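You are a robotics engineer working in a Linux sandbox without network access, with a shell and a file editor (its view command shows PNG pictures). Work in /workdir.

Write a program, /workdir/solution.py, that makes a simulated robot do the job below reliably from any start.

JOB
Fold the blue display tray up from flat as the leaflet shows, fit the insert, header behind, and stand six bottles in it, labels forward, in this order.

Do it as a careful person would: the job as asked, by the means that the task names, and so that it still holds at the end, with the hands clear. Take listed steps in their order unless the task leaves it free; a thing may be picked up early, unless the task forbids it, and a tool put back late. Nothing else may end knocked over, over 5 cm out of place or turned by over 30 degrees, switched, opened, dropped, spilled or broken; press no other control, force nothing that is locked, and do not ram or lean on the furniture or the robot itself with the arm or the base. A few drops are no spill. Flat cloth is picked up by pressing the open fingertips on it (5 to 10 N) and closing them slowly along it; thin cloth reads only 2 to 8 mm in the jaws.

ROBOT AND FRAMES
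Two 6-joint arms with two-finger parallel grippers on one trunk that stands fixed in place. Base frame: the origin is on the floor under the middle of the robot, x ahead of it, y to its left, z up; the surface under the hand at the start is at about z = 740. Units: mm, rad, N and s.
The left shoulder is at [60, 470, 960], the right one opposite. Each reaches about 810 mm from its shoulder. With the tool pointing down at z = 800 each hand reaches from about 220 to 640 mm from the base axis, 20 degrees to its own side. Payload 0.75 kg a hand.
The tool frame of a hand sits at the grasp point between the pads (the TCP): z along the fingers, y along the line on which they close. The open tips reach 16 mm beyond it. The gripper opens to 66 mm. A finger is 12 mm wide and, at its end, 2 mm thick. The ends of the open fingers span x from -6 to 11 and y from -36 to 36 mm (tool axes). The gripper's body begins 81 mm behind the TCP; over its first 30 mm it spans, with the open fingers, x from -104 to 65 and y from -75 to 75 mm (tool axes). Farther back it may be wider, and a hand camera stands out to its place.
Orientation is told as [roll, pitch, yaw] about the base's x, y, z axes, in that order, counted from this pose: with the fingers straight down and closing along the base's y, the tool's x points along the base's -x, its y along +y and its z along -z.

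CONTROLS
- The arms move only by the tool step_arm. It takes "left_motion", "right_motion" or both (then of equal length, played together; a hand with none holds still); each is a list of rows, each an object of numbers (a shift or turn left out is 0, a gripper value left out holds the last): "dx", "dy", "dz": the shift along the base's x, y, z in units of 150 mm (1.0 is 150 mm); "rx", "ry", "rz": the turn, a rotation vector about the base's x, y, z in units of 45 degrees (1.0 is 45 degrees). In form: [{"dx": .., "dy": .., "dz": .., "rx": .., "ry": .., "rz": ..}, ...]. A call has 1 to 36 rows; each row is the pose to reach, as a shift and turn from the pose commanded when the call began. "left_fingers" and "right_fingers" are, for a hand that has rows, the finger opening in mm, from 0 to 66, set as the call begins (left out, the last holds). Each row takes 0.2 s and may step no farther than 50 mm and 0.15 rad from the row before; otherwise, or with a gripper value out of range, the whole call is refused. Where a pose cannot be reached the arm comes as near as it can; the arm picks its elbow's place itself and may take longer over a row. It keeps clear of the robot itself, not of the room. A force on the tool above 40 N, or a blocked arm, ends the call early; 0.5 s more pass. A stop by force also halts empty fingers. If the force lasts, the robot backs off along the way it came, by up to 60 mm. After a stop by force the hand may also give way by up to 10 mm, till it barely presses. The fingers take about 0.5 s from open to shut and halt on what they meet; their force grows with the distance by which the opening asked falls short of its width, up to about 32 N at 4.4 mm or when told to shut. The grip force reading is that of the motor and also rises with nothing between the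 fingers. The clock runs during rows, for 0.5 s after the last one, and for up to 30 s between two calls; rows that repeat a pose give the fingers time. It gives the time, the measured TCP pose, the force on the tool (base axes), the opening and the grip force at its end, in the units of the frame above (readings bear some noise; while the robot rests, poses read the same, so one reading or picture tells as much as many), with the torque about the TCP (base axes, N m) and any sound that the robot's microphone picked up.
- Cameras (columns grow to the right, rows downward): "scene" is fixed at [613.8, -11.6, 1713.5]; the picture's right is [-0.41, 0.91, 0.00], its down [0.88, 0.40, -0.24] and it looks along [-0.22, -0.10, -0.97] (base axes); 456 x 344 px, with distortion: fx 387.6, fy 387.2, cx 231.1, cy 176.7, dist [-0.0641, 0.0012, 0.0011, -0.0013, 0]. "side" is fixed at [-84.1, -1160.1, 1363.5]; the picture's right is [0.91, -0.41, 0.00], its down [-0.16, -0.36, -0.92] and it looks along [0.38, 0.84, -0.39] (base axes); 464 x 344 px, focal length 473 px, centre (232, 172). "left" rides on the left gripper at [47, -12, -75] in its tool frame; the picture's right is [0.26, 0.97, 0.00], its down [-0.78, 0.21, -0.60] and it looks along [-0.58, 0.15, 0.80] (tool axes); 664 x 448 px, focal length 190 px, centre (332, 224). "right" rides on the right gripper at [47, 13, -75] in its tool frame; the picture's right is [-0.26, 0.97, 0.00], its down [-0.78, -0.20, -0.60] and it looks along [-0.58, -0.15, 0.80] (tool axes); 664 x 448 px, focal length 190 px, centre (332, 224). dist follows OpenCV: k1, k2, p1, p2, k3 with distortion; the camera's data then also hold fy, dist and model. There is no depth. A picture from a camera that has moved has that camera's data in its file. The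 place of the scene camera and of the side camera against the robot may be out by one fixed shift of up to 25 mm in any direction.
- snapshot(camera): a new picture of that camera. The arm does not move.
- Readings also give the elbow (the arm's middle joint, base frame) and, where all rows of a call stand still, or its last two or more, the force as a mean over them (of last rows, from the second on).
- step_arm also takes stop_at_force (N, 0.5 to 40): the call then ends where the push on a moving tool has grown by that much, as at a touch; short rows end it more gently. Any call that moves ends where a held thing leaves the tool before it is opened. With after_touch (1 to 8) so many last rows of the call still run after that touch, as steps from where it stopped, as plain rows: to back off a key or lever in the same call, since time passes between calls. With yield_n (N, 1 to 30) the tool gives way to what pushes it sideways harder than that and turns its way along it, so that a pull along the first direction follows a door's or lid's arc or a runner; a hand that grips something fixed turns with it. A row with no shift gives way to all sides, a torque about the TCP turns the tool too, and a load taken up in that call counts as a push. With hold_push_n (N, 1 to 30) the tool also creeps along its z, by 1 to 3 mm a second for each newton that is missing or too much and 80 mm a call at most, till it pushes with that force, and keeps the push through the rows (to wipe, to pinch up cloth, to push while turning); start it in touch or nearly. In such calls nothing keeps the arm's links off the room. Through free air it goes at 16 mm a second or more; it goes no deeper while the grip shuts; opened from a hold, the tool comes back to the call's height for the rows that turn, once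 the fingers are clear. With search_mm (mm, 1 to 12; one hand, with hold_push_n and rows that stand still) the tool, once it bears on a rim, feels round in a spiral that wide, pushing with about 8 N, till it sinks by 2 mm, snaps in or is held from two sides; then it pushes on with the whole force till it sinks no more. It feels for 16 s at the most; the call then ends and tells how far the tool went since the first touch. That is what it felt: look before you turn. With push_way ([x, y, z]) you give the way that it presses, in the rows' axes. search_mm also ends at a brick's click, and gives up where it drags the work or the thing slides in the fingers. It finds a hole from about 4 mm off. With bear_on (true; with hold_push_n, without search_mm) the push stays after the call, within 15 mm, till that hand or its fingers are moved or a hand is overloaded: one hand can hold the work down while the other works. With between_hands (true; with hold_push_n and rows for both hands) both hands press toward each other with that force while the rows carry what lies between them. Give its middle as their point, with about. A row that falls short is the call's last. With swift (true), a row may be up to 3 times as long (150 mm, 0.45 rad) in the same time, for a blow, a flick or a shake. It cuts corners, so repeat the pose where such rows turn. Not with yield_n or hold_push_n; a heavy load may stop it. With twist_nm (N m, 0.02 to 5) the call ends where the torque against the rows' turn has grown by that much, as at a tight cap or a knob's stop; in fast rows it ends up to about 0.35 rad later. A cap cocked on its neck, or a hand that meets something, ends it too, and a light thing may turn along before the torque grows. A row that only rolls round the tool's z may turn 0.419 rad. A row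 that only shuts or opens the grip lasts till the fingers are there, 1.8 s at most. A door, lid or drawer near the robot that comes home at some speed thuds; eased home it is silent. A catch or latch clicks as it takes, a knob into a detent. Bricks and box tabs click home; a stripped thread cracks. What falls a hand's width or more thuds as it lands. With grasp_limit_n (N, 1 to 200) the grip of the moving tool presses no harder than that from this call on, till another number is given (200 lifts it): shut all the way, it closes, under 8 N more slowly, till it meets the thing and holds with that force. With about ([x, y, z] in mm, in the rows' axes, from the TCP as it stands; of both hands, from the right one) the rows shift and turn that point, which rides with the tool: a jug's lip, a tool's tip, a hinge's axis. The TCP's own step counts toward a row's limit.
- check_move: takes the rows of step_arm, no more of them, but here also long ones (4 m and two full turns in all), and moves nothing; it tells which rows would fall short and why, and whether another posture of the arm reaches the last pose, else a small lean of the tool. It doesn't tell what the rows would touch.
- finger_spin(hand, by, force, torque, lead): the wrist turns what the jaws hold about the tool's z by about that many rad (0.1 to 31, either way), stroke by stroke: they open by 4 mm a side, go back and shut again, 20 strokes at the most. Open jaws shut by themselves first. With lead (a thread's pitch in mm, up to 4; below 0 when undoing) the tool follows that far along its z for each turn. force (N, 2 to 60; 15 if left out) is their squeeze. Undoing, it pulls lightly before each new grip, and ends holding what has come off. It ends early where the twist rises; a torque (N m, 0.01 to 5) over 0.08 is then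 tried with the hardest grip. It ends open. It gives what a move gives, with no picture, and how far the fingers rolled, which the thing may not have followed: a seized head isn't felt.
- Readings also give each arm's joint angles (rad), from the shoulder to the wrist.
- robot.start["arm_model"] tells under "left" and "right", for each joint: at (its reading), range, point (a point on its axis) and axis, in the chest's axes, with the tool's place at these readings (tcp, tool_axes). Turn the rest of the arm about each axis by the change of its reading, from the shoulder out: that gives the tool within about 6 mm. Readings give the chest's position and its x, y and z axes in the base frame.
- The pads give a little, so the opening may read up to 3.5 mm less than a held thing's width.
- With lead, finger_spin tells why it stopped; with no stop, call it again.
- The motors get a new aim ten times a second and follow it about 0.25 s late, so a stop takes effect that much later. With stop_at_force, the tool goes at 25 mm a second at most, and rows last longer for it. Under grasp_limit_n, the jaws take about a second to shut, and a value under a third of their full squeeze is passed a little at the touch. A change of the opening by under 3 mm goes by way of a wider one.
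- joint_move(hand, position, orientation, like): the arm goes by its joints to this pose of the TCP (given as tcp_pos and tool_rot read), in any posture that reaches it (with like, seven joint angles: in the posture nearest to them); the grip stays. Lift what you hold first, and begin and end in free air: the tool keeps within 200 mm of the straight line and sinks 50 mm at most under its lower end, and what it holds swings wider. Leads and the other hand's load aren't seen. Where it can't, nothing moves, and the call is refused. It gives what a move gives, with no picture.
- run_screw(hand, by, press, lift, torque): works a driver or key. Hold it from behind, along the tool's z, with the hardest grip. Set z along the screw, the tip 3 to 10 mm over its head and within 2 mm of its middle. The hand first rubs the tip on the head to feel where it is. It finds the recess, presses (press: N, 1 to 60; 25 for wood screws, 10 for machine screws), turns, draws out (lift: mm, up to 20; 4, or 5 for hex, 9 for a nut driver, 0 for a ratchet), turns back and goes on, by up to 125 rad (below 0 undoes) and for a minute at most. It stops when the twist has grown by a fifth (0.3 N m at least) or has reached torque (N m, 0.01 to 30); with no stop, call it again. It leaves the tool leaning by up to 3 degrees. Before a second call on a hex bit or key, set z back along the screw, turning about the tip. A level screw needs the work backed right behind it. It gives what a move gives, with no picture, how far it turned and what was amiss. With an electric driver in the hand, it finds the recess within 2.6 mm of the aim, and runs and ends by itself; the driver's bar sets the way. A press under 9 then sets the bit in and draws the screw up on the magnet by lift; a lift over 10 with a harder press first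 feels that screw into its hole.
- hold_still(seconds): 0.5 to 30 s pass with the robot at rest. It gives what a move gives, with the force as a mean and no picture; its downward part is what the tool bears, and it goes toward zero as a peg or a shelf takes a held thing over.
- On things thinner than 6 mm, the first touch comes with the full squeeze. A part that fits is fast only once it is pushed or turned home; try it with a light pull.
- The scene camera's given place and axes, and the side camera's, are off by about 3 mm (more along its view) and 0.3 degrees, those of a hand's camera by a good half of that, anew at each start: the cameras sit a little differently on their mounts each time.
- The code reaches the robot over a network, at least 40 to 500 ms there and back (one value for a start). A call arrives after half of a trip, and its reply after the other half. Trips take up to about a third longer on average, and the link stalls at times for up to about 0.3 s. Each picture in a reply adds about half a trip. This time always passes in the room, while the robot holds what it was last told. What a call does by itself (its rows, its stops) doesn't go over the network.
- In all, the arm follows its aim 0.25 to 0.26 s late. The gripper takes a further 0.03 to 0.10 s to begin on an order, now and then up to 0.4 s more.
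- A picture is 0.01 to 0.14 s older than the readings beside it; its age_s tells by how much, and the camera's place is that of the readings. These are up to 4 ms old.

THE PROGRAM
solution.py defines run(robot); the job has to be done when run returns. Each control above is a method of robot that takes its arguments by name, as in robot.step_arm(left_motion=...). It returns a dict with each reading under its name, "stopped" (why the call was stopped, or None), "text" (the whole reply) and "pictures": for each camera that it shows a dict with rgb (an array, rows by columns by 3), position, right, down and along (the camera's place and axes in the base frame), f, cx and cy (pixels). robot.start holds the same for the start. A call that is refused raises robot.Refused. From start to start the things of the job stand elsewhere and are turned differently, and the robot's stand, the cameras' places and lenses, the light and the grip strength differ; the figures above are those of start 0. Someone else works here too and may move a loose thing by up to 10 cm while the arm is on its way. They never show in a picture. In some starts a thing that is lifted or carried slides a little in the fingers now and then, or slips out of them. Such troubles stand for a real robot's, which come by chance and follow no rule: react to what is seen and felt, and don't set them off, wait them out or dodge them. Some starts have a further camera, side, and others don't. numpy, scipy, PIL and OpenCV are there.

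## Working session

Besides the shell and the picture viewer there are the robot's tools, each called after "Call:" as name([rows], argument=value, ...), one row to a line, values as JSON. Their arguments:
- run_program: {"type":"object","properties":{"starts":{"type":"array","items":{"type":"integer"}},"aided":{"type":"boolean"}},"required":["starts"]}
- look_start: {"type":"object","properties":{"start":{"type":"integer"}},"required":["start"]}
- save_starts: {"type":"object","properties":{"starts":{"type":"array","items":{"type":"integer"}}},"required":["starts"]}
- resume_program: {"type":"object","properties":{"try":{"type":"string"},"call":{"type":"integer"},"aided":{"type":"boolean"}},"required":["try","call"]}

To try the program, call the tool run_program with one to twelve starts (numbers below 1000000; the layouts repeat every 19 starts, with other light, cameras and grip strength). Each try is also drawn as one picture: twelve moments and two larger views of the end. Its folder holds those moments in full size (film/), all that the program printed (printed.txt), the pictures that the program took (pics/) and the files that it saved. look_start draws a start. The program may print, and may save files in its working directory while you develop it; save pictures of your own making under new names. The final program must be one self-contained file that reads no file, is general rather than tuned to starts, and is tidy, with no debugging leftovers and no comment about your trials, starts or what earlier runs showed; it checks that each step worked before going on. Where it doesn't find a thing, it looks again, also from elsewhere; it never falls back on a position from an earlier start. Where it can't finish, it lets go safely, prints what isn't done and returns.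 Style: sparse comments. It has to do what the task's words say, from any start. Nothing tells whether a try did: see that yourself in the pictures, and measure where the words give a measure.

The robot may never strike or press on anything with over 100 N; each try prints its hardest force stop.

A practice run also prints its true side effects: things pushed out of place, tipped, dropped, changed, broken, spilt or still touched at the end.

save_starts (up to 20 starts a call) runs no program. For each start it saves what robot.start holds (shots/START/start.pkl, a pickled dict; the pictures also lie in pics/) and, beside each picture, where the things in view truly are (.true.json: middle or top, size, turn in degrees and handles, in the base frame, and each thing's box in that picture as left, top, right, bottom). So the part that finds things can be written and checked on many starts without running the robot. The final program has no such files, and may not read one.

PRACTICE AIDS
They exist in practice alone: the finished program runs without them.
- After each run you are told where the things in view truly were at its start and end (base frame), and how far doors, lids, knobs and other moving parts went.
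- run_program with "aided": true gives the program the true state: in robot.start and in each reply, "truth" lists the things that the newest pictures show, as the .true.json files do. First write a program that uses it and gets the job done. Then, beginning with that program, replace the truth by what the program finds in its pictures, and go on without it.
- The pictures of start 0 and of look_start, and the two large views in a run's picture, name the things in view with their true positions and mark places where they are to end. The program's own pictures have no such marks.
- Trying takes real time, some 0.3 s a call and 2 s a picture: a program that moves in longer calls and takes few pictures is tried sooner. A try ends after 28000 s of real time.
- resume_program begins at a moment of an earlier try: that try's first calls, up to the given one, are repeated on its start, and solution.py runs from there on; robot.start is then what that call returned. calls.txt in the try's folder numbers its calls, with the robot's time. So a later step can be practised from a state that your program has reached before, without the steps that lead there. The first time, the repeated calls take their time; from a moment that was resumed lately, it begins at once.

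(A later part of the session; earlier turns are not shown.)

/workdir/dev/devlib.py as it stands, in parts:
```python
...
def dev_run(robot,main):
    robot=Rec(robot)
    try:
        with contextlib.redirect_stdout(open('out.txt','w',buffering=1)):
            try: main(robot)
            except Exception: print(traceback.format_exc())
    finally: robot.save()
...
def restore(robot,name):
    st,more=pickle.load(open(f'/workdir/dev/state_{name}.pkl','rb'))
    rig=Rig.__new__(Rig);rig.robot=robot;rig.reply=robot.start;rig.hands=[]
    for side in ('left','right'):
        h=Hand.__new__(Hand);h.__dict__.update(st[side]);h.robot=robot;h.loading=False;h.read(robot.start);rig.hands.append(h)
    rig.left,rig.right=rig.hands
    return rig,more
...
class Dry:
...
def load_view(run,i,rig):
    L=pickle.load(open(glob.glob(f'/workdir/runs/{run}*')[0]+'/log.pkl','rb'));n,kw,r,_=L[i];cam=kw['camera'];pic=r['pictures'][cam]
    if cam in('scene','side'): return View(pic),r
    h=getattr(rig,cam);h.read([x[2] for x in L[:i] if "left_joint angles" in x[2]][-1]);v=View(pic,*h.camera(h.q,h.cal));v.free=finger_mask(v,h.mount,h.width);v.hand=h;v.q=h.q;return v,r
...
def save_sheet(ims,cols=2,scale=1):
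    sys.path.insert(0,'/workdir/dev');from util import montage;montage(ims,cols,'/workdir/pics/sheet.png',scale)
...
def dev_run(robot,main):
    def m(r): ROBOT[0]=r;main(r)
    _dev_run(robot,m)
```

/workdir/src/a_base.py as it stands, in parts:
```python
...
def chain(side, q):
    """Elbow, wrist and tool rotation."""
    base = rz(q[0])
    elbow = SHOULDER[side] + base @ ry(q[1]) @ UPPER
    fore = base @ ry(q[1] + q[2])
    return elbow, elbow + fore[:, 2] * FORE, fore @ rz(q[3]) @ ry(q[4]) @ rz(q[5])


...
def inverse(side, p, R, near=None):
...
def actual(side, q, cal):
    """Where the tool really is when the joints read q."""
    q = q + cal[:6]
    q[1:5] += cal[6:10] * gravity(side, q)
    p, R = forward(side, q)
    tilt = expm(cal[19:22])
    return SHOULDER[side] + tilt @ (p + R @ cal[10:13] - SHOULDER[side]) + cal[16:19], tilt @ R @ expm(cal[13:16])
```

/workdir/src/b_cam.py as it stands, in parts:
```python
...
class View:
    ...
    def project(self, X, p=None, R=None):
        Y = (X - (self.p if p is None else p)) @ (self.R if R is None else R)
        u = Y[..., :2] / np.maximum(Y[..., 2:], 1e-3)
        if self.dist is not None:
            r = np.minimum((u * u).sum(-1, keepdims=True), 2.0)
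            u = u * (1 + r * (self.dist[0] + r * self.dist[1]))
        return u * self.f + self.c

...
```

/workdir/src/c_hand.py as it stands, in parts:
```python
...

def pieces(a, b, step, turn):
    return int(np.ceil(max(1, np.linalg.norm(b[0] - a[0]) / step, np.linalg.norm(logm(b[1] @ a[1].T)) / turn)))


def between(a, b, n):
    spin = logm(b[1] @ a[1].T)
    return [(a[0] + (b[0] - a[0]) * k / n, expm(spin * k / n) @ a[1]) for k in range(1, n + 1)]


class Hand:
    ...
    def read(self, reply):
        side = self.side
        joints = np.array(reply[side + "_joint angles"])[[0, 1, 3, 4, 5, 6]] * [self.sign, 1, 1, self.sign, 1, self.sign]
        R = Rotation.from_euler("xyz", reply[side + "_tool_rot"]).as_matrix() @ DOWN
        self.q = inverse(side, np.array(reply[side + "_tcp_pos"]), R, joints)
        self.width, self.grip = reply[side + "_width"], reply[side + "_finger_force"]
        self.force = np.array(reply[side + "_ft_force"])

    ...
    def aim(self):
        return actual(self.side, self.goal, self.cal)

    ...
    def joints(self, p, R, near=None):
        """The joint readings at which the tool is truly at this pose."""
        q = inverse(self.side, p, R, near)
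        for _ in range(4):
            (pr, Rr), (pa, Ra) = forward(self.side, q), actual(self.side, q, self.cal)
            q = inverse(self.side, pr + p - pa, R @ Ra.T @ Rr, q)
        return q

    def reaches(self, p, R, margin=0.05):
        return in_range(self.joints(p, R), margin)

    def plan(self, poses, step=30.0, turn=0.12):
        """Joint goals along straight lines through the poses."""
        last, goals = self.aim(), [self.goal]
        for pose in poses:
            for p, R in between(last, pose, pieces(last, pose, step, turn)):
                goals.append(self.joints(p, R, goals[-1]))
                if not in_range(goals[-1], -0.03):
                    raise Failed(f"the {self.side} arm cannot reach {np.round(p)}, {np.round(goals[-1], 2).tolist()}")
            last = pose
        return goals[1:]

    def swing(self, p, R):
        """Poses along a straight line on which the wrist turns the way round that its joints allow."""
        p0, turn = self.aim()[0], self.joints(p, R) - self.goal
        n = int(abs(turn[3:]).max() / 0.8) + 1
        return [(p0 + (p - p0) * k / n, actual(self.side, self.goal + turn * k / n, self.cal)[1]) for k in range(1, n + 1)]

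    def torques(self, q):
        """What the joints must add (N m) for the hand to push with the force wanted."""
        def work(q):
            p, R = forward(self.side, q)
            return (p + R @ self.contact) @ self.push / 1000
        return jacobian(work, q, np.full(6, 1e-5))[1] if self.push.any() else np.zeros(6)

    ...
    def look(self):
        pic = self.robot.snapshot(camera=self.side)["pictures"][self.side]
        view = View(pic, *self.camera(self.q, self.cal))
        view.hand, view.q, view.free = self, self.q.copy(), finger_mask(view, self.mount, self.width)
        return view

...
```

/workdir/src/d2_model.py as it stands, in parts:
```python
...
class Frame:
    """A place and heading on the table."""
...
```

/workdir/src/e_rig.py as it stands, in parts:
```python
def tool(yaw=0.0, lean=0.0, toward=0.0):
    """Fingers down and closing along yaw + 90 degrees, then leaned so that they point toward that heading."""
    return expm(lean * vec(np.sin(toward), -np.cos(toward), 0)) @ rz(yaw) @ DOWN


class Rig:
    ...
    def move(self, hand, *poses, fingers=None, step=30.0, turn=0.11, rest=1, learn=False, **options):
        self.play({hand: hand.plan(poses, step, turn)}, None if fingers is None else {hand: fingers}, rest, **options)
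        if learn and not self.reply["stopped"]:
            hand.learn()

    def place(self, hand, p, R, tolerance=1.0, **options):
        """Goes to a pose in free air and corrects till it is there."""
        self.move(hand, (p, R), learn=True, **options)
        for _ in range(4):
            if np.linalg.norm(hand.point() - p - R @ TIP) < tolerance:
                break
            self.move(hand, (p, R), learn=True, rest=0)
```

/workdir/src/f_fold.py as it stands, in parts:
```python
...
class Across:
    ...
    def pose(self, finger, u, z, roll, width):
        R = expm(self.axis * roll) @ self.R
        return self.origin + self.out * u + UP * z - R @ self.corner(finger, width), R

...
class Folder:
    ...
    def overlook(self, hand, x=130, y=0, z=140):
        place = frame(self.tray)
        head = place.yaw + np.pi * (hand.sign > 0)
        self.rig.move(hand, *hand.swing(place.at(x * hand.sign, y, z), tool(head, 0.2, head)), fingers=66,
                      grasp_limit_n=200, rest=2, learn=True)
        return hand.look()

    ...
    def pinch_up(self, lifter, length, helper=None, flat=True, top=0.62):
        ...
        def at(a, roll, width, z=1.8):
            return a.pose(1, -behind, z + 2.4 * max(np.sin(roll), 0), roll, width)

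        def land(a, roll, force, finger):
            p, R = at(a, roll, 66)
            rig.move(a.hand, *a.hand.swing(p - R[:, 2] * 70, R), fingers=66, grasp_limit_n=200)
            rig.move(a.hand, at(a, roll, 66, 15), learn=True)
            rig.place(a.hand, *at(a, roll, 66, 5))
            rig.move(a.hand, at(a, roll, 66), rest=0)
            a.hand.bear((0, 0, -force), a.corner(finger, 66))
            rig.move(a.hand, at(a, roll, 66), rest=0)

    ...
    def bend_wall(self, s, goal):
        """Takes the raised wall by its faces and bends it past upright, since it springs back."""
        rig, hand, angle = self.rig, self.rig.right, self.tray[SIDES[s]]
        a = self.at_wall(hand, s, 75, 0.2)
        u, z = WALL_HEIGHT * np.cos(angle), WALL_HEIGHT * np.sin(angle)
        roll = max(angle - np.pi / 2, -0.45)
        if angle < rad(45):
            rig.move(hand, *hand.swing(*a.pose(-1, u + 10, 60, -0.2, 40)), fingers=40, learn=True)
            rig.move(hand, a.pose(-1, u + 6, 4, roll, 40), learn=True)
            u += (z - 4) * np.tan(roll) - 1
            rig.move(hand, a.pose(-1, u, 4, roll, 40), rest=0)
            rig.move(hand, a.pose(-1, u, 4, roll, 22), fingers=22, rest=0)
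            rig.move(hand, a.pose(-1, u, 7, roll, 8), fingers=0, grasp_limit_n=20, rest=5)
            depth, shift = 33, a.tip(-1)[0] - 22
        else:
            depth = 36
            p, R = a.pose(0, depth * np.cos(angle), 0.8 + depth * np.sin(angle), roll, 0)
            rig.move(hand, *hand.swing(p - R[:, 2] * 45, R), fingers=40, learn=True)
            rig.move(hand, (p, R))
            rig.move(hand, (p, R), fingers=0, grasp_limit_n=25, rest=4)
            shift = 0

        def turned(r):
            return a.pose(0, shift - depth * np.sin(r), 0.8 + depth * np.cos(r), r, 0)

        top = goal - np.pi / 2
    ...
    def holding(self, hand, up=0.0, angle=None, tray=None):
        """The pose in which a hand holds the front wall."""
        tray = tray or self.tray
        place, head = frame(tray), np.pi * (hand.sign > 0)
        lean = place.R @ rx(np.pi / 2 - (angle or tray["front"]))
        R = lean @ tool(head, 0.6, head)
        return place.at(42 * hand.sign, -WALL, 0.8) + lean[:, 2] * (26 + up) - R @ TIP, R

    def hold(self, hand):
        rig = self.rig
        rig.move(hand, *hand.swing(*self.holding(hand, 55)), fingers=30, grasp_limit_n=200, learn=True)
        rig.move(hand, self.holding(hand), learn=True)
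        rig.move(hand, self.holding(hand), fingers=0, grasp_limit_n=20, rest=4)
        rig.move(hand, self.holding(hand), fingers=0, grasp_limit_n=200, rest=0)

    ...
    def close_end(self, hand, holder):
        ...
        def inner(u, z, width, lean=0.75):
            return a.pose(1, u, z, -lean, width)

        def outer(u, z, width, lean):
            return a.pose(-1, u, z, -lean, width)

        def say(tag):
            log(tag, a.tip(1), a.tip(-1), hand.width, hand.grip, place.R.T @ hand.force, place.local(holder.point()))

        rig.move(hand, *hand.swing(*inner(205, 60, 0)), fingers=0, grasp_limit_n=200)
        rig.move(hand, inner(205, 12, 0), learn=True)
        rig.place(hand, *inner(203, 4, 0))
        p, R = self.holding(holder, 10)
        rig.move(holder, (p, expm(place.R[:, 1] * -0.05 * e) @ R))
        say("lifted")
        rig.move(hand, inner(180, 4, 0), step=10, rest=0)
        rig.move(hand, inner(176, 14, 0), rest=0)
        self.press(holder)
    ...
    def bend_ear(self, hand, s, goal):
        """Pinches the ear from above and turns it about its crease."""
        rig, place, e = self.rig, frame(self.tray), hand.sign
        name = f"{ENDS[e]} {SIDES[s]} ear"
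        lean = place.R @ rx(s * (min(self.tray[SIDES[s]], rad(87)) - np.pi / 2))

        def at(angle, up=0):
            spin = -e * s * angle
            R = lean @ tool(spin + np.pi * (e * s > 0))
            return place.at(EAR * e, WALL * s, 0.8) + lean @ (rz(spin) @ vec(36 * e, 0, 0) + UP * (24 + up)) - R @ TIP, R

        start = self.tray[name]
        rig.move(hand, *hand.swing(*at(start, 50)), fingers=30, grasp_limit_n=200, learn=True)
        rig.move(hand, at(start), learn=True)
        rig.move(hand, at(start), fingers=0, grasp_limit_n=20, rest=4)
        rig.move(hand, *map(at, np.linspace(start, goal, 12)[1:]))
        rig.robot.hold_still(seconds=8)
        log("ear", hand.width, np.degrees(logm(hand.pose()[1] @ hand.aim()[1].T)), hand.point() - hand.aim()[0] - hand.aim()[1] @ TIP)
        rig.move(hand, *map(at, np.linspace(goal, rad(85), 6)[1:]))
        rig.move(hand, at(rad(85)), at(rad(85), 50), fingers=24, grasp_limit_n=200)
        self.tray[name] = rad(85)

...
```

View /workdir/pics/sheet.png

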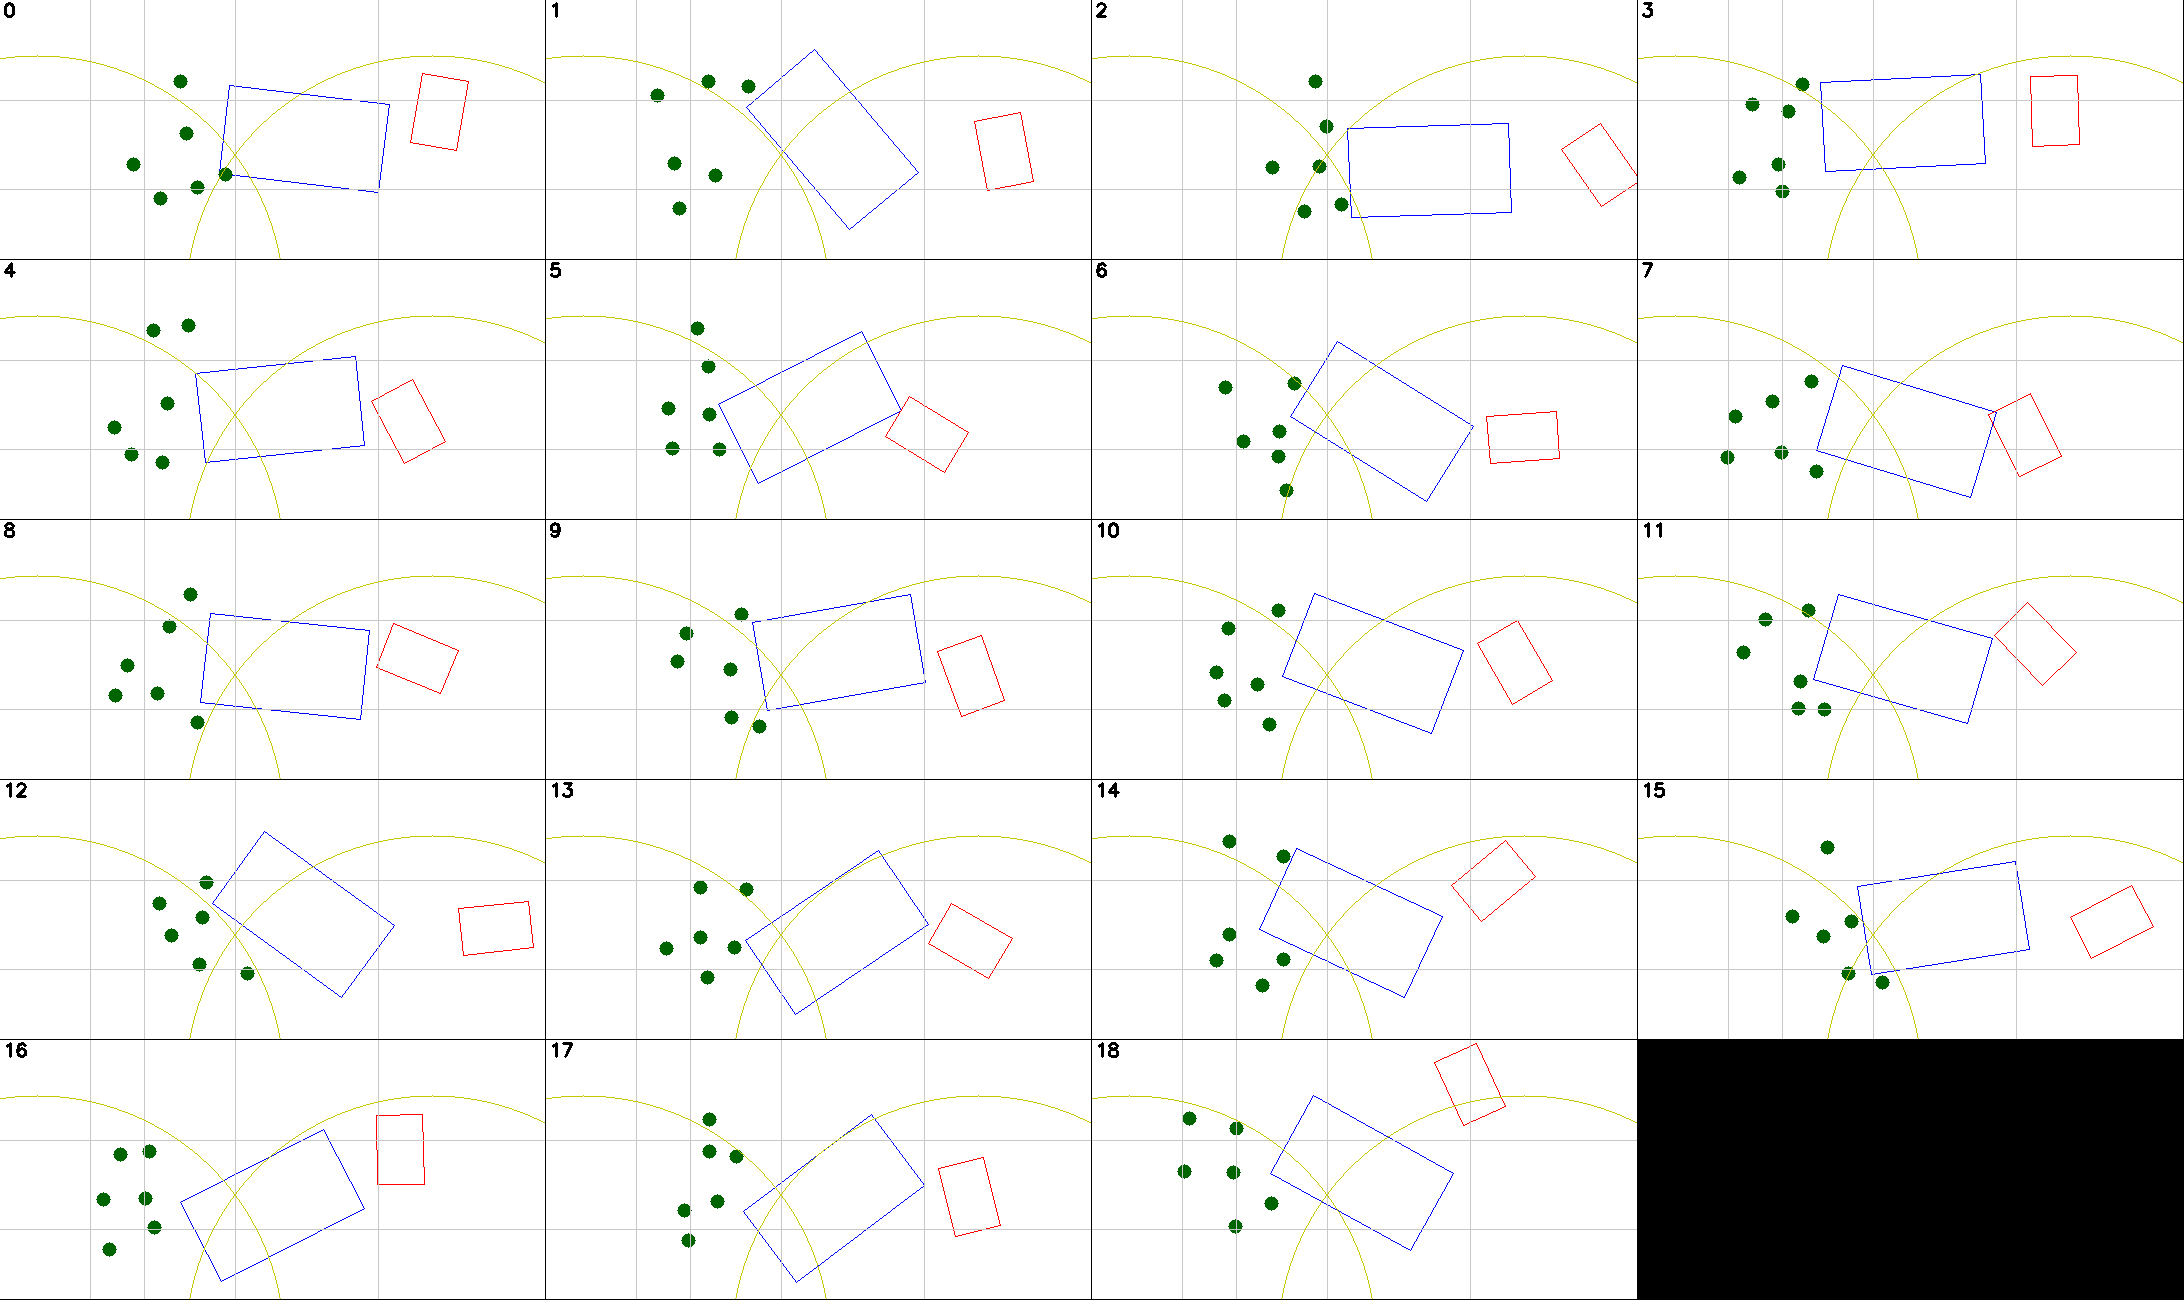

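```bash
cd /workdir; cat > solution.py <<'E'
exec(open('/workdir/dev/devlib.py').read())
def run(robot): dev_run(robot,main)
def gaze(hand,target,heading,tilt,dist,lean=None):
    lean=tilt-0.25 if lean is None else lean
    R=tool(heading,lean,heading);d=vec(np.sin(tilt)*np.cos(heading),np.sin(tilt)*np.sin(heading),-np.cos(tilt))
    return target-d*dist-R@hand.mount[0],R
def main(robot):
    rig,m=restore(robot,'e');L,R=rig.hands
    p,Q=L.aim();rig.move(L,(p+UP*80,Q),fingers=66)
    def go(h,*a,**k):
        p,Q=gaze(h,*a,**k);q,S=h.aim();z=max(q[2],p[2],TABLE+(200 if h is R else 150))
        try: poses=[(vec(*q[:2],z),S)]+h.swing(vec(*p[:2],z),Q)+[(p,Q)];h.plan(poses)
        except Failed as e: print(e,a,file=sys.stderr);return
        rig.move(h,*poses,fingers=66,rest=2,learn=True);h.look();print(len(robot.log)-1,h.side,p)
    b=vec(357,319,788)
    go(L,b,0,.9,170,lean=.7);go(L,b,-1.2,1.3,130,lean=.9);go(L,b,-1.0,.5,200);go(L,vec(450,240,788),-.6,.3,330);go(L,vec(532,288,788),-.3,1.,130,lean=.8)
    c=vec(516,-433,780)
    go(R,c,0,.25,260);go(R,c,0,.9,240,lean=.6);go(R,c,1.3,.9,240,lean=.6);go(R,c,-1.3,.9,240,lean=.6);go(R,c,1.5,1.35,200,lean=.9);go(R,c,-1.5,1.3,200,lean=.9)
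E
./dry 037 24
```

```text
gap 83.82 [('main', 9)]
wx 181.66 ('left', array([ 181.7,  330.2, 1018. ]), [('main', 16), ('go', 14)])
q 0.03 ('left', [-0.37, 0.36, 2.14, 2.83, 0.14, -2.92], [('main', 16), ('go', 14)])
q4 0.03 ('left', [('main', 16), ('go', 14)])
```

```bash
cd /workdir; sed -i 's/go(L,b,0,.9,170,lean=.7);//' solution.py; ./dry 037 24
```

```text
gap 83.82 [('main', 9)]
wx 298.24 ('left', array([298.2, 500.3, 936.3]), [('main', 16), ('go', 14)])
q 0.03 ('left', [-0.37, 0.36, 2.14, 2.83, 0.14, -2.92], [('main', 16), ('go', 14)])
q4 0.03 ('left', [('main', 16), ('go', 14)])
```

Call:
resume_program(try="037_start3", call=168, aided=true)

```text
start 3: the program ran to its end; ended at 304 s after 8 calls; force stops 0; side effects: none; picture: runs/042_start3/film.png
truly, at the start (base frame, mm): blue display tray middle [487.0, -71.0, 741.0], turned -87.0 degrees; white display insert middle [516.0, -433.0, 802.0], turned 2.0 degrees; syrup bottle middle [324.0, 217.0, 788.0], turned -32.0 degrees; syrup bottle middle [388.0, 225.0, 788.0], turned -173.0 degrees; syrup bottle middle [580.0, 168.0, 788.0], turned -96.0 degrees; syrup bottle middle [357.0, 319.0, 788.0], turned 163.0 degrees; syrup bottle middle [515.0, 201.0, 788.0], turned -149.0 degrees; syrup bottle middle [532.0, 288.0, 788.0], turned 38.0 degrees; blue display tray front wall middle [404.0, -74.0, 741.0], turned to -0.0 degrees (shut 90.0, open 0.0); blue display tray left front ear middle [401.0, 39.0, 741.0], turned to -0.0 degrees (shut 90.0, open 0.0); blue display tray right front ear middle [411.0, -188.0, 741.0], turned to 0.0 degrees (shut 90.0, open 0.0); blue display tray left inner wall middle [479.0, 95.0, 741.0], turned to -0.0 degrees (shut 90.0, open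 0.0); blue display tray left outer wall middle [481.0, 44.0, 741.0], turned to 0.0 degrees (shut 90.0, open 0.0); blue display tray left wall top middle [480.0, 70.0, 741.0], turned to -0.0 degrees (shut 90.0, open 0.0); blue display tray right outer wall middle [492.0, -185.0, 741.0], turned to 0.0 degrees (shut 90.0, open 0.0); blue display tray right wall top middle [493.0, -211.0, 741.0], turned to -0.0 degrees (shut 90.0, open 0.0)
truly, at the end (base frame, mm): blue display tray middle [394.0, -87.0, 741.0], turned -93.0 degrees; white display insert middle [516.0, -433.0, 802.0], turned 2.0 degrees; syrup bottle middle [324.0, 217.0, 788.0], turned -32.0 degrees; syrup bottle middle [388.0, 225.0, 788.0], turned -173.0 degrees; syrup bottle middle [580.0, 168.0, 788.0], turned -96.0 degrees; syrup bottle middle [357.0, 319.0, 788.0], turned 163.0 degrees; syrup bottle middle [515.0, 201.0, 788.0], turned -149.0 degrees; syrup bottle middle [532.0, 288.0, 788.0], turned 38.0 degrees; blue display tray right back ear middle [424.0, -179.0, 766.0], turned to 85.4 degrees (shut 90.0, open 0.0); blue display tray right front ear middle [352.0, -175.0, 767.0], turned to 85.8 degrees (shut 90.0, open 0.0); blue display tray right outer wall middle [387.0, -201.0, 741.0], turned to 0.2 degrees (shut 90.0, open 0.0); blue display tray right wall top middle [386.0, -227.0, 741.0], turned to 0.0 degrees (shut 90.0, open 0.0); blue display tray right inner wall middle [384.0, -252.0, 741.0], turned to 0.0 degrees (shut 90.0, open 0.0); blue display tray back wall middle [455.0, -90.0, 764.0], turned to 83.9 degrees (shut 90.0, open 0.0); blue display tray front wall middle [332.0, -83.0, 764.0], turned to 80.6 degrees (shut 90.0, open 0.0); blue display tray left back ear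 middle [462.0, 23.0, 763.0], turned to -1.0 degrees (shut 90.0, open 0.0)
truly, parts that move: blue display tray front wall turns from 90 (shut) to 0 (open) degrees: -0 at the start, -0 to 80.6 on the way, 80.6 at the end; blue display tray left front ear turns from 90 (shut) to 0 (open) degrees: -0 at the start, -1.1 to -0 on the way, -1.1 at the end; blue display tray right front ear turns from 90 (shut) to 0 (open) degrees: 0 at the start, 0 to 85.8 on the way, 85.8 at the end; blue display tray left inner wall turns from 90 (shut) to 0 (open) degrees: -0 at the start, -0 to -0 on the way, -0 at the end; blue display tray left outer wall turns from 90 (shut) to 0 (open) degrees: 0 at the start, 0 to 0.2 on the way, 0.2 at the end; blue display tray left wall top turns from 90 (shut) to 0 (open) degrees: -0 at the start, -0 to -0 on the way, 0 at the end; blue display tray right outer wall turns from 90 (shut) to 0 (open) degrees: 0 at the start, 0 to 0.2 on the way, 0.2 at the end; blue display tray right wall top turns from 90 (shut) to 0 (open) degrees: -0 at the start, -0 to -0 on the way, 0 at the end
```

```bash
cd /workdir; ./o; ./sheet -s 1 -c 3
```

```text
== /workdir/runs/042_start3
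3 left [355.4 355.6 813.6]
5 left [351.1 350.  901.4]
7 left [ 419.8  274.9 1029.2]
   !! 8  ["left hand out of reach, approached as far as the arm can: row 15 (row 15: the arm can't take that pose from this posture; short by 29.0 mm and 0.017 r"]
Traceback (most recent call last):
  File "<string>", line 28, in dev_run
  File "<string>", line 154, in m
  File "solution.py", line 16, in main
    go(L,b,-1.2,1.3,130,lean=.9);go(L,b,-1.0,.5,200);go(L,vec(450,240,788),-.6,.3,330);go(L,vec(532,288,788),-.3,1.,130,lean=.8)
                                                                                       ~~^^^^^^^^^^^^^^^^^^^^^^^^^^^^^^^^^^^^^^^
  File "solution.py", line 14, in go
    rig.move(h,*poses,fingers=66,rest=2,learn=True);h.look();print(len(robot.log)-1,h.side,p)
    ~~~~~~~~^^^^^^^^^^^^^^^^^^^^^^^^^^^^^^^^^^^^^^^
  File "<string>", line 651, in move
  File "<string>", line 641, in play
  File "<string>", line 14, in g
RuntimeError: reach
```

```bash
cd /workdir; python3 - <<'E'
s=open('src/c_hand.py').read()
a=s.index('    def reaches(self');b=s.index('    def plan(self')
s=s[:a]+'''    def room(self, *poses):
        """How far the joints stay from their limits, and the wrist from being straight, in all these poses."""
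        Q = np.array([self.joints(*pose) for pose in poses])
        return min((Q - Q_LOW).min(), (Q_HIGH - Q).min(), Q[:, 4].min() - 0.2, 1.9 - abs(Q[:, 3]).max())

'''+s[b:]
a=s.index('    def swing(self');b=s.index('    def torques(self')
s=s[:a]+'''    def route(self, p, R, clear=0.0, load=()):
        """Poses on a way up, across and down; across, no part of the hand or its load is lower than clear."""
        hull = np.vstack([HULL, *load])

        def raised(p, R):
            return p + UP * max(TABLE + clear - (p[2] + hull @ R[2]).min(), 0), R

        first, last = raised(*self.aim()), raised(p, R)
        q0, q1 = self.joints(*first, self.goal), self.joints(*last)
        w0, w1 = chain(self.side, q0)[1], chain(self.side, q1)[1]
        n, poses = int(max(abs(q1 - q0)[3:].max() / 0.3, np.linalg.norm(w1 - w0) / 90)) + 1, [first]
        for t in np.arange(1, n) / n:
            q = inverse(self.side, w0 + (w1 - w0) * t - UP * HAND, DOWN)
            q[3:] = (q0 + (q1 - q0) * t)[3:]
            poses.append(raised(*actual(self.side, q, self.cal)))
        return poses + [last, (p, R)]

'''+s[b:]
s=s.replace('''

def pieces(''','''HULL = np.array([(4, y, 16) for y in (-35, 35)] + [(x, y, -77) for x in (-24, 24) for y in (-77, 77)]
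                + [(x, y, z) for x, z in ((66, -72), (-120, -97)) for y in (-26, 26)], float)


def pieces(''',1)
s=s.replace('''        for pose in poses:
            for p, R in between(last, pose, pieces(last, pose, step, turn)):''','''        for pose in poses:
            if len(poses) > 1 and pieces(last, pose, 0.01, 1e-4) == 1 and pose is not poses[-1]:
                continue
            for p, R in between(last, pose, pieces(last, pose, step, turn)):''') if False else s
open('src/c_hand.py','w').write(s)
s=open('src/e_rig.py').read()
s=s.replace('''    def place(self''','''    def travel(self, hand, p, R, clear=0.0, load=(), step=42.0, **options):
        self.move(hand, *hand.route(p, R, clear, load), step=step, turn=0.13, learn=True, **options)

    def place(self''')
open('src/e_rig.py','w').write(s)
s=open('src/f_fold.py').read()
import re
s=s.replace("self.rig.move(hand, *hand.swing(place.at(x * hand.sign, y, z), tool(head, 0.2, head)), fingers=66,\n                      grasp_limit_n=200, rest=2, learn=True)","self.rig.travel(hand, place.at(x * hand.sign, y, z), tool(head, 0.2, head), 70, fingers=66, grasp_limit_n=200, rest=2)")
s=s.replace("rig.move(a.hand, *a.hand.swing(p - R[:, 2] * 70, R), fingers=66","rig.travel(a.hand, p - R[:, 2] * 70, R, 60, fingers=66")
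s=s.replace("rig.move(hand, *hand.swing(*a.pose(-1, u + 10, 60, -0.2, 40)), fingers=40, learn=True)","rig.travel(hand, *a.pose(-1, u + 10, 60, -0.2, 40), 60, fingers=40)")
s=s.replace("rig.move(hand, *hand.swing(p - R[:, 2] * 45, R), fingers=40, learn=True)","rig.travel(hand, p - R[:, 2] * 45, R, 60, fingers=40)")
s=s.replace("rig.move(hand, *hand.swing(*self.holding(hand, 55)), fingers=30, grasp_limit_n=200, learn=True)","rig.travel(hand, *self.holding(hand, 55), 70, fingers=30, grasp_limit_n=200)")
s=s.replace("rig.move(hand, *hand.swing(*inner(205, 60, 0)), fingers=0","rig.travel(hand, *inner(205, 60, 0), 70, fingers=0")
s=s.replace("rig.move(hand, *hand.swing(*at(start, 50)), fingers=30, grasp_limit_n=200, learn=True)","rig.travel(hand, *at(start, 50), 70, fingers=30, grasp_limit_n=200)")
assert 'swing' not in s
open('src/f_fold.py','w').write(s)
E
cat > solution.py <<'E'
exec(open('/workdir/dev/devlib.py').read())
def run(robot): dev_run(robot,main)
def gaze(hand,target,heading,tilt,dist,lean=None):
    lean=tilt-0.25 if lean is None else lean
    R=tool(heading,lean,heading);d=vec(np.sin(tilt)*np.cos(heading),np.sin(tilt)*np.sin(heading),-np.cos(tilt))
    return target-d*dist-R@hand.mount[0],R
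def main(robot):
    rig,m=restore(robot,'e');L,R=rig.hands
    def go(h,*a,**k):
        p,Q=gaze(h,*a,**k)
        if h.room((p,Q))<0: print(a,h.joints(p,Q),file=sys.stderr);return
        rig.travel(h,p,Q,140,fingers=66,rest=2);h.look();print(len(robot.log)-1,h.side,p)
    b=vec(357,319,788)
    go(L,b,-1.5,1.3,130,lean=.9);go(L,b,-1.0,.5,200);go(L,vec(450,240,788),-.6,.3,330);go(L,vec(532,288,788),-1.5,1.,130,lean=.8)
    c=vec(516,-433,780)
    go(R,c,0,.25,260);go(R,c,0,.9,240,lean=.2);go(R,c,1.3,.9,240,lean=.6);go(R,c,-1.3,.9,240,lean=.6);go(R,c,1.5,1.35,200,lean=.9);go(R,c,-1.5,1.3,200,lean=.9)
E
./dry 037 24
```

```text
gap 84.83 [('main', 14), ('go', 12), ('travel', 671)]
wx 324.1 ('left', array([ 324.1,  390.7, 1093.4]), [('main', 14), ('go', 12), ('travel', 671)])
q 0.34 ('left', [0.13, 0.41, 2.31, -1.23, 0.97, 2.61], [('main', 14), ('go', 12), ('travel', 671)])
q4 0.67 ('left', [('main', 14), ('go', 12), ('travel', 671)])
```

Call:
resume_program(try="037_start3", call=168, aided=true)

```text
start 3: the program ran to its end; ended at 340 s after 22 calls; force stops 0; side effects: none; picture: runs/043_start3/film.png
truly, at the start (base frame, mm): blue display tray middle [487.0, -71.0, 741.0], turned -87.0 degrees; white display insert middle [516.0, -433.0, 802.0], turned 2.0 degrees; syrup bottle middle [324.0, 217.0, 788.0], turned -32.0 degrees; syrup bottle middle [388.0, 225.0, 788.0], turned -173.0 degrees; syrup bottle middle [580.0, 168.0, 788.0], turned -96.0 degrees; syrup bottle middle [357.0, 319.0, 788.0], turned 163.0 degrees; syrup bottle middle [515.0, 201.0, 788.0], turned -149.0 degrees; syrup bottle middle [532.0, 288.0, 788.0], turned 38.0 degrees; blue display tray front wall middle [404.0, -74.0, 741.0], turned to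 -0.0 degrees (shut 90.0, open 0.0); blue display tray left front ear middle [401.0, 39.0, 741.0], turned to -0.0 degrees (shut 90.0, open 0.0); blue display tray right front ear middle [411.0, -188.0, 741.0], turned to 0.0 degrees (shut 90.0, open 0.0); blue display tray left inner wall middle [479.0, 95.0, 741.0], turned to -0.0 degrees (shut 90.0, open 0.0); blue display tray left outer wall middle [481.0, 44.0, 741.0], turned to 0.0 degrees (shut 90.0, open 0.0); blue display tray left wall top middle [480.0, 70.0, 741.0], turned to -0.0 degrees (shut 90.0, open 0.0); blue display tray right outer wall middle [492.0, -185.0, 741.0], turned to 0.0 degrees (shut 90.0, open 0.0); blue display tray right wall top middle [493.0, -211.0, 741.0], turned to -0.0 degrees (shut 90.0, open 0.0)
truly, at the end (base frame, mm): blue display tray middle [394.0, -87.0, 741.0], turned -93.0 degrees; white display insert middle [516.0, -433.0, 802.0], turned 2.0 degrees; syrup bottle middle [324.0, 217.0, 788.0], turned -32.0 degrees; syrup bottle middle [388.0, 225.0, 788.0], turned -173.0 degrees; syrup bottle middle [580.0, 168.0, 788.0], turned -96.0 degrees; syrup bottle middle [357.0, 319.0, 788.0], turned 163.0 degrees; syrup bottle middle [515.0, 201.0, 788.0], turned -149.0 degrees; syrup bottle middle [532.0, 288.0, 788.0], turned 38.0 degrees; blue display tray right inner wall middle [384.0, -252.0, 741.0], turned to 0.0 degrees (shut 90.0, open 0.0); blue display tray right wall top middle [386.0, -227.0, 741.0], turned to 0.0 degrees (shut 90.0, open 0.0); blue display tray right back ear middle [424.0, -179.0, 766.0], turned to 85.4 degrees (shut 90.0, open 0.0); blue display tray right outer wall middle [387.0, -201.0, 741.0], turned to 0.2 degrees (shut 90.0, open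 0.0); blue display tray right front ear middle [352.0, -175.0, 767.0], turned to 85.8 degrees (shut 90.0, open 0.0); blue display tray back wall middle [455.0, -90.0, 764.0], turned to 83.9 degrees (shut 90.0, open 0.0); blue display tray left inner wall middle [404.0, 79.0, 741.0], turned to -0.0 degrees (shut 90.0, open 0.0); blue display tray left back ear middle [462.0, 23.0, 763.0], turned to -1.0 degrees (shut 90.0, open 0.0)
truly, parts that move: blue display tray front wall turns from 90 (shut) to 0 (open) degrees: -0 at the start, -0 to 80.6 on the way, 80.6 at the end; blue display tray left front ear turns from 90 (shut) to 0 (open) degrees: -0 at the start, -1.1 to -0 on the way, -1.1 at the end; blue display tray right front ear turns from 90 (shut) to 0 (open) degrees: 0 at the start, 0 to 85.8 on the way, 85.8 at the end; blue display tray left inner wall turns from 90 (shut) to 0 (open) degrees: -0 at the start, -0 to -0 on the way, -0 at the end; blue display tray left outer wall turns from 90 (shut) to 0 (open) degrees: 0 at the start, 0 to 0.2 on the way, 0.2 at the end; blue display tray left wall top turns from 90 (shut) to 0 (open) degrees: -0 at the start, -0 to -0 on the way, 0 at the end; blue display tray right outer wall turns from 90 (shut) to 0 (open) degrees: 0 at the start, 0 to 0.2 on the way, 0.2 at the end; blue display tray right wall top turns from 90 (shut) to 0 (open) degrees: -0 at the start, -0 to -0 on the way, 0 at the end
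```

```bash
cd /workdir; ./o; ./sheet -s 1 -c 3
```

```text
== /workdir/runs/043_start3
2 left [366.3 354.4 813.6]
4 left [351.1 350.  901.4]
6 left [ 419.8  274.9 1029.2]
8 left [542.3 308.9 840.1]
10 right [ 501.3 -446.9  955.7]
12 right [ 391.8 -446.9  864.4]
14 right [ 501.5 -536.9  894.3]
16 right [ 474.8 -336.5  894.3]
19 right [ 522.4 -538.3  815.3]
22 right [ 494.9 -332.1  825. ]
```

View /workdir/pics/sheet.png

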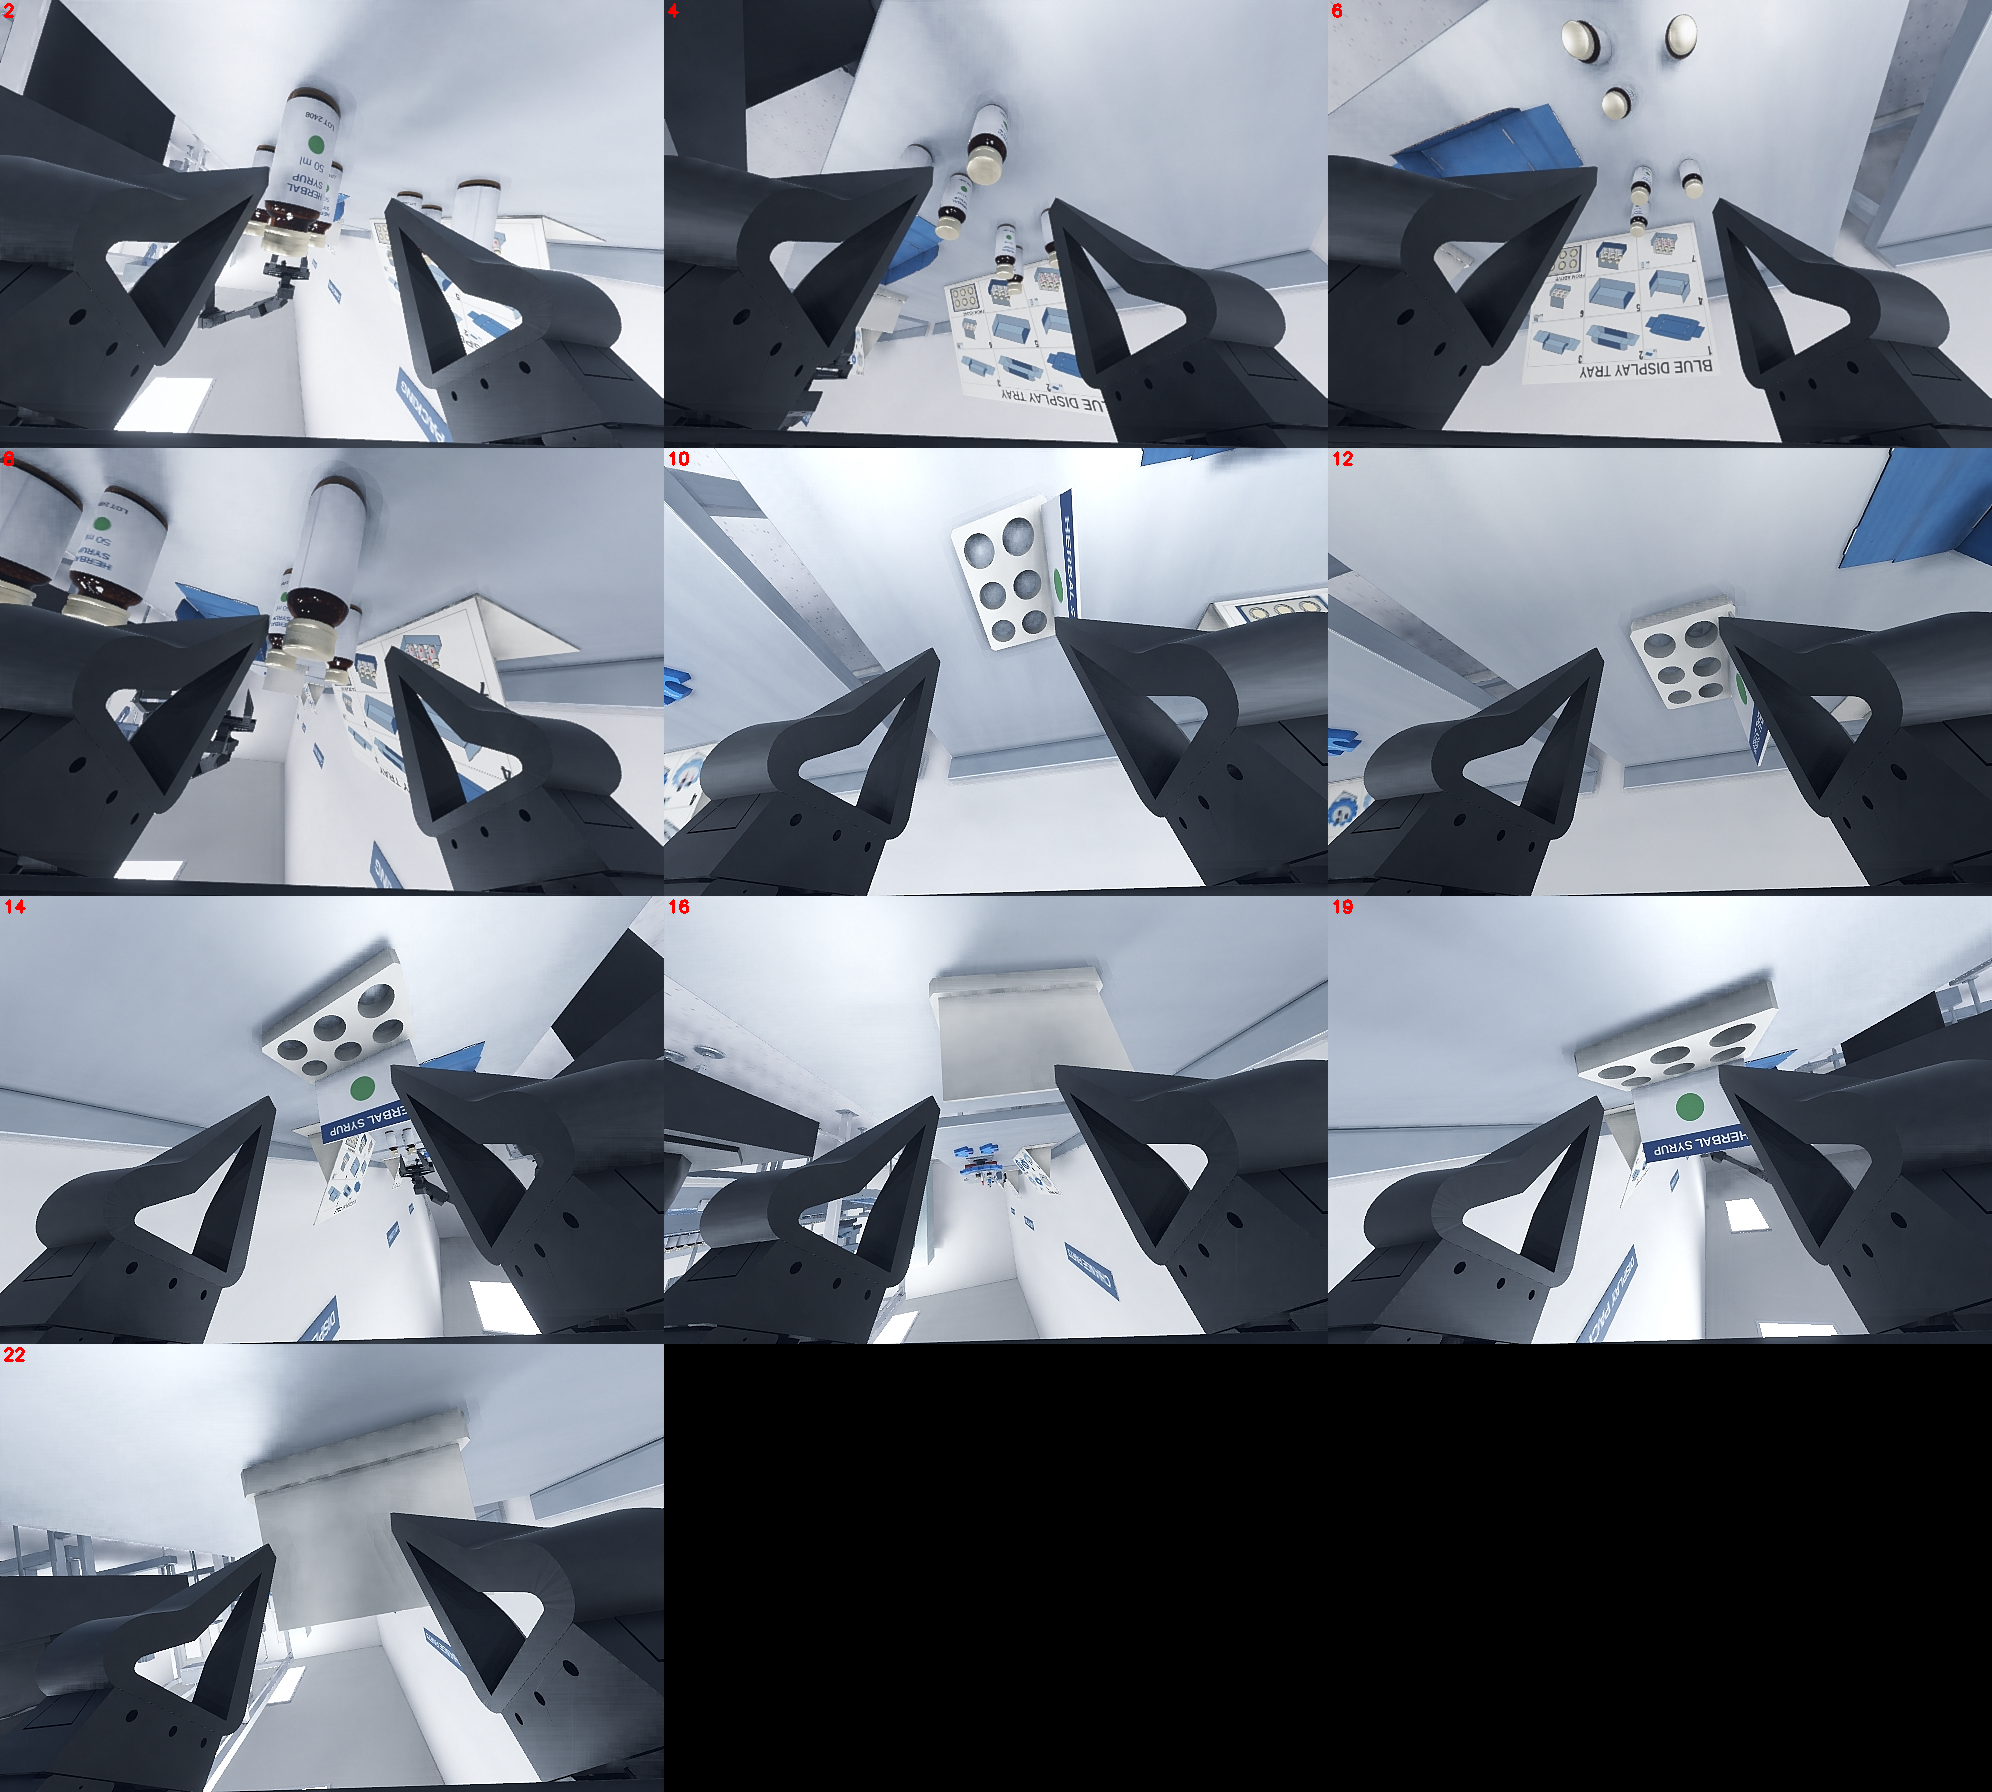

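```bash
cd /workdir; cat >> dev/devlib.py <<'E'
def rectify(v,o,ex,ey,xr,yr,k=4,grid=10):
    xs=np.arange(xr[0],xr[1],1/k);ys=np.arange(yr[1],yr[0],-1/k);X,Y=np.meshgrid(xs,ys)
    u=v.project(o+X[...,None]*ex+Y[...,None]*ey).astype(np.float32);im=cv2.remap(v.rgb,u[...,0],u[...,1],cv2.INTER_CUBIC)
    if grid:
        for x in range(-300,300,grid):
            for y in range(-300,300,grid): cv2.circle(im,(int((x-xr[0])*k),int((yr[1]-y)*k)),1 if x%50 or y%50 else 3,(255,0,0),-1)
    return im
def rig_of(name,run='037',call=0): return restore(Dry(run,call),name)[0]
E
cat > dev/an18.py <<'E'
exec(open('/workdir/dev/devlib.py').read())
rig=rig_of('e');F=Frame(517.6,-429,rad(2));ims=[]
for i in (10,14):
    v,r=load_view('043',i,rig);ims.append(rectify(v,F.at(0,0,20),F.R[:,0],F.R[:,1],(-100,100),(-70,70)))
for i in (19,22):
    v,r=load_view('043',i,rig);ims.append(rectify(v,F.at(0,52,0),F.R[:,0],UP,(-100,100),(-5,135)))
print([t for t in r['truth'] if 'insert' in t['name']])
save_sheet(ims,2)
E
python3 dev/an18.py
```

```text
[{'name': 'white display insert', 'centre': [516.0, -433.0, 802.0], 'size': [166.0, 111.0, 125.0], 'yaw': 2.0, 'tilt': 0, 'foot_top_z': [740.0, 865.0]}]
```

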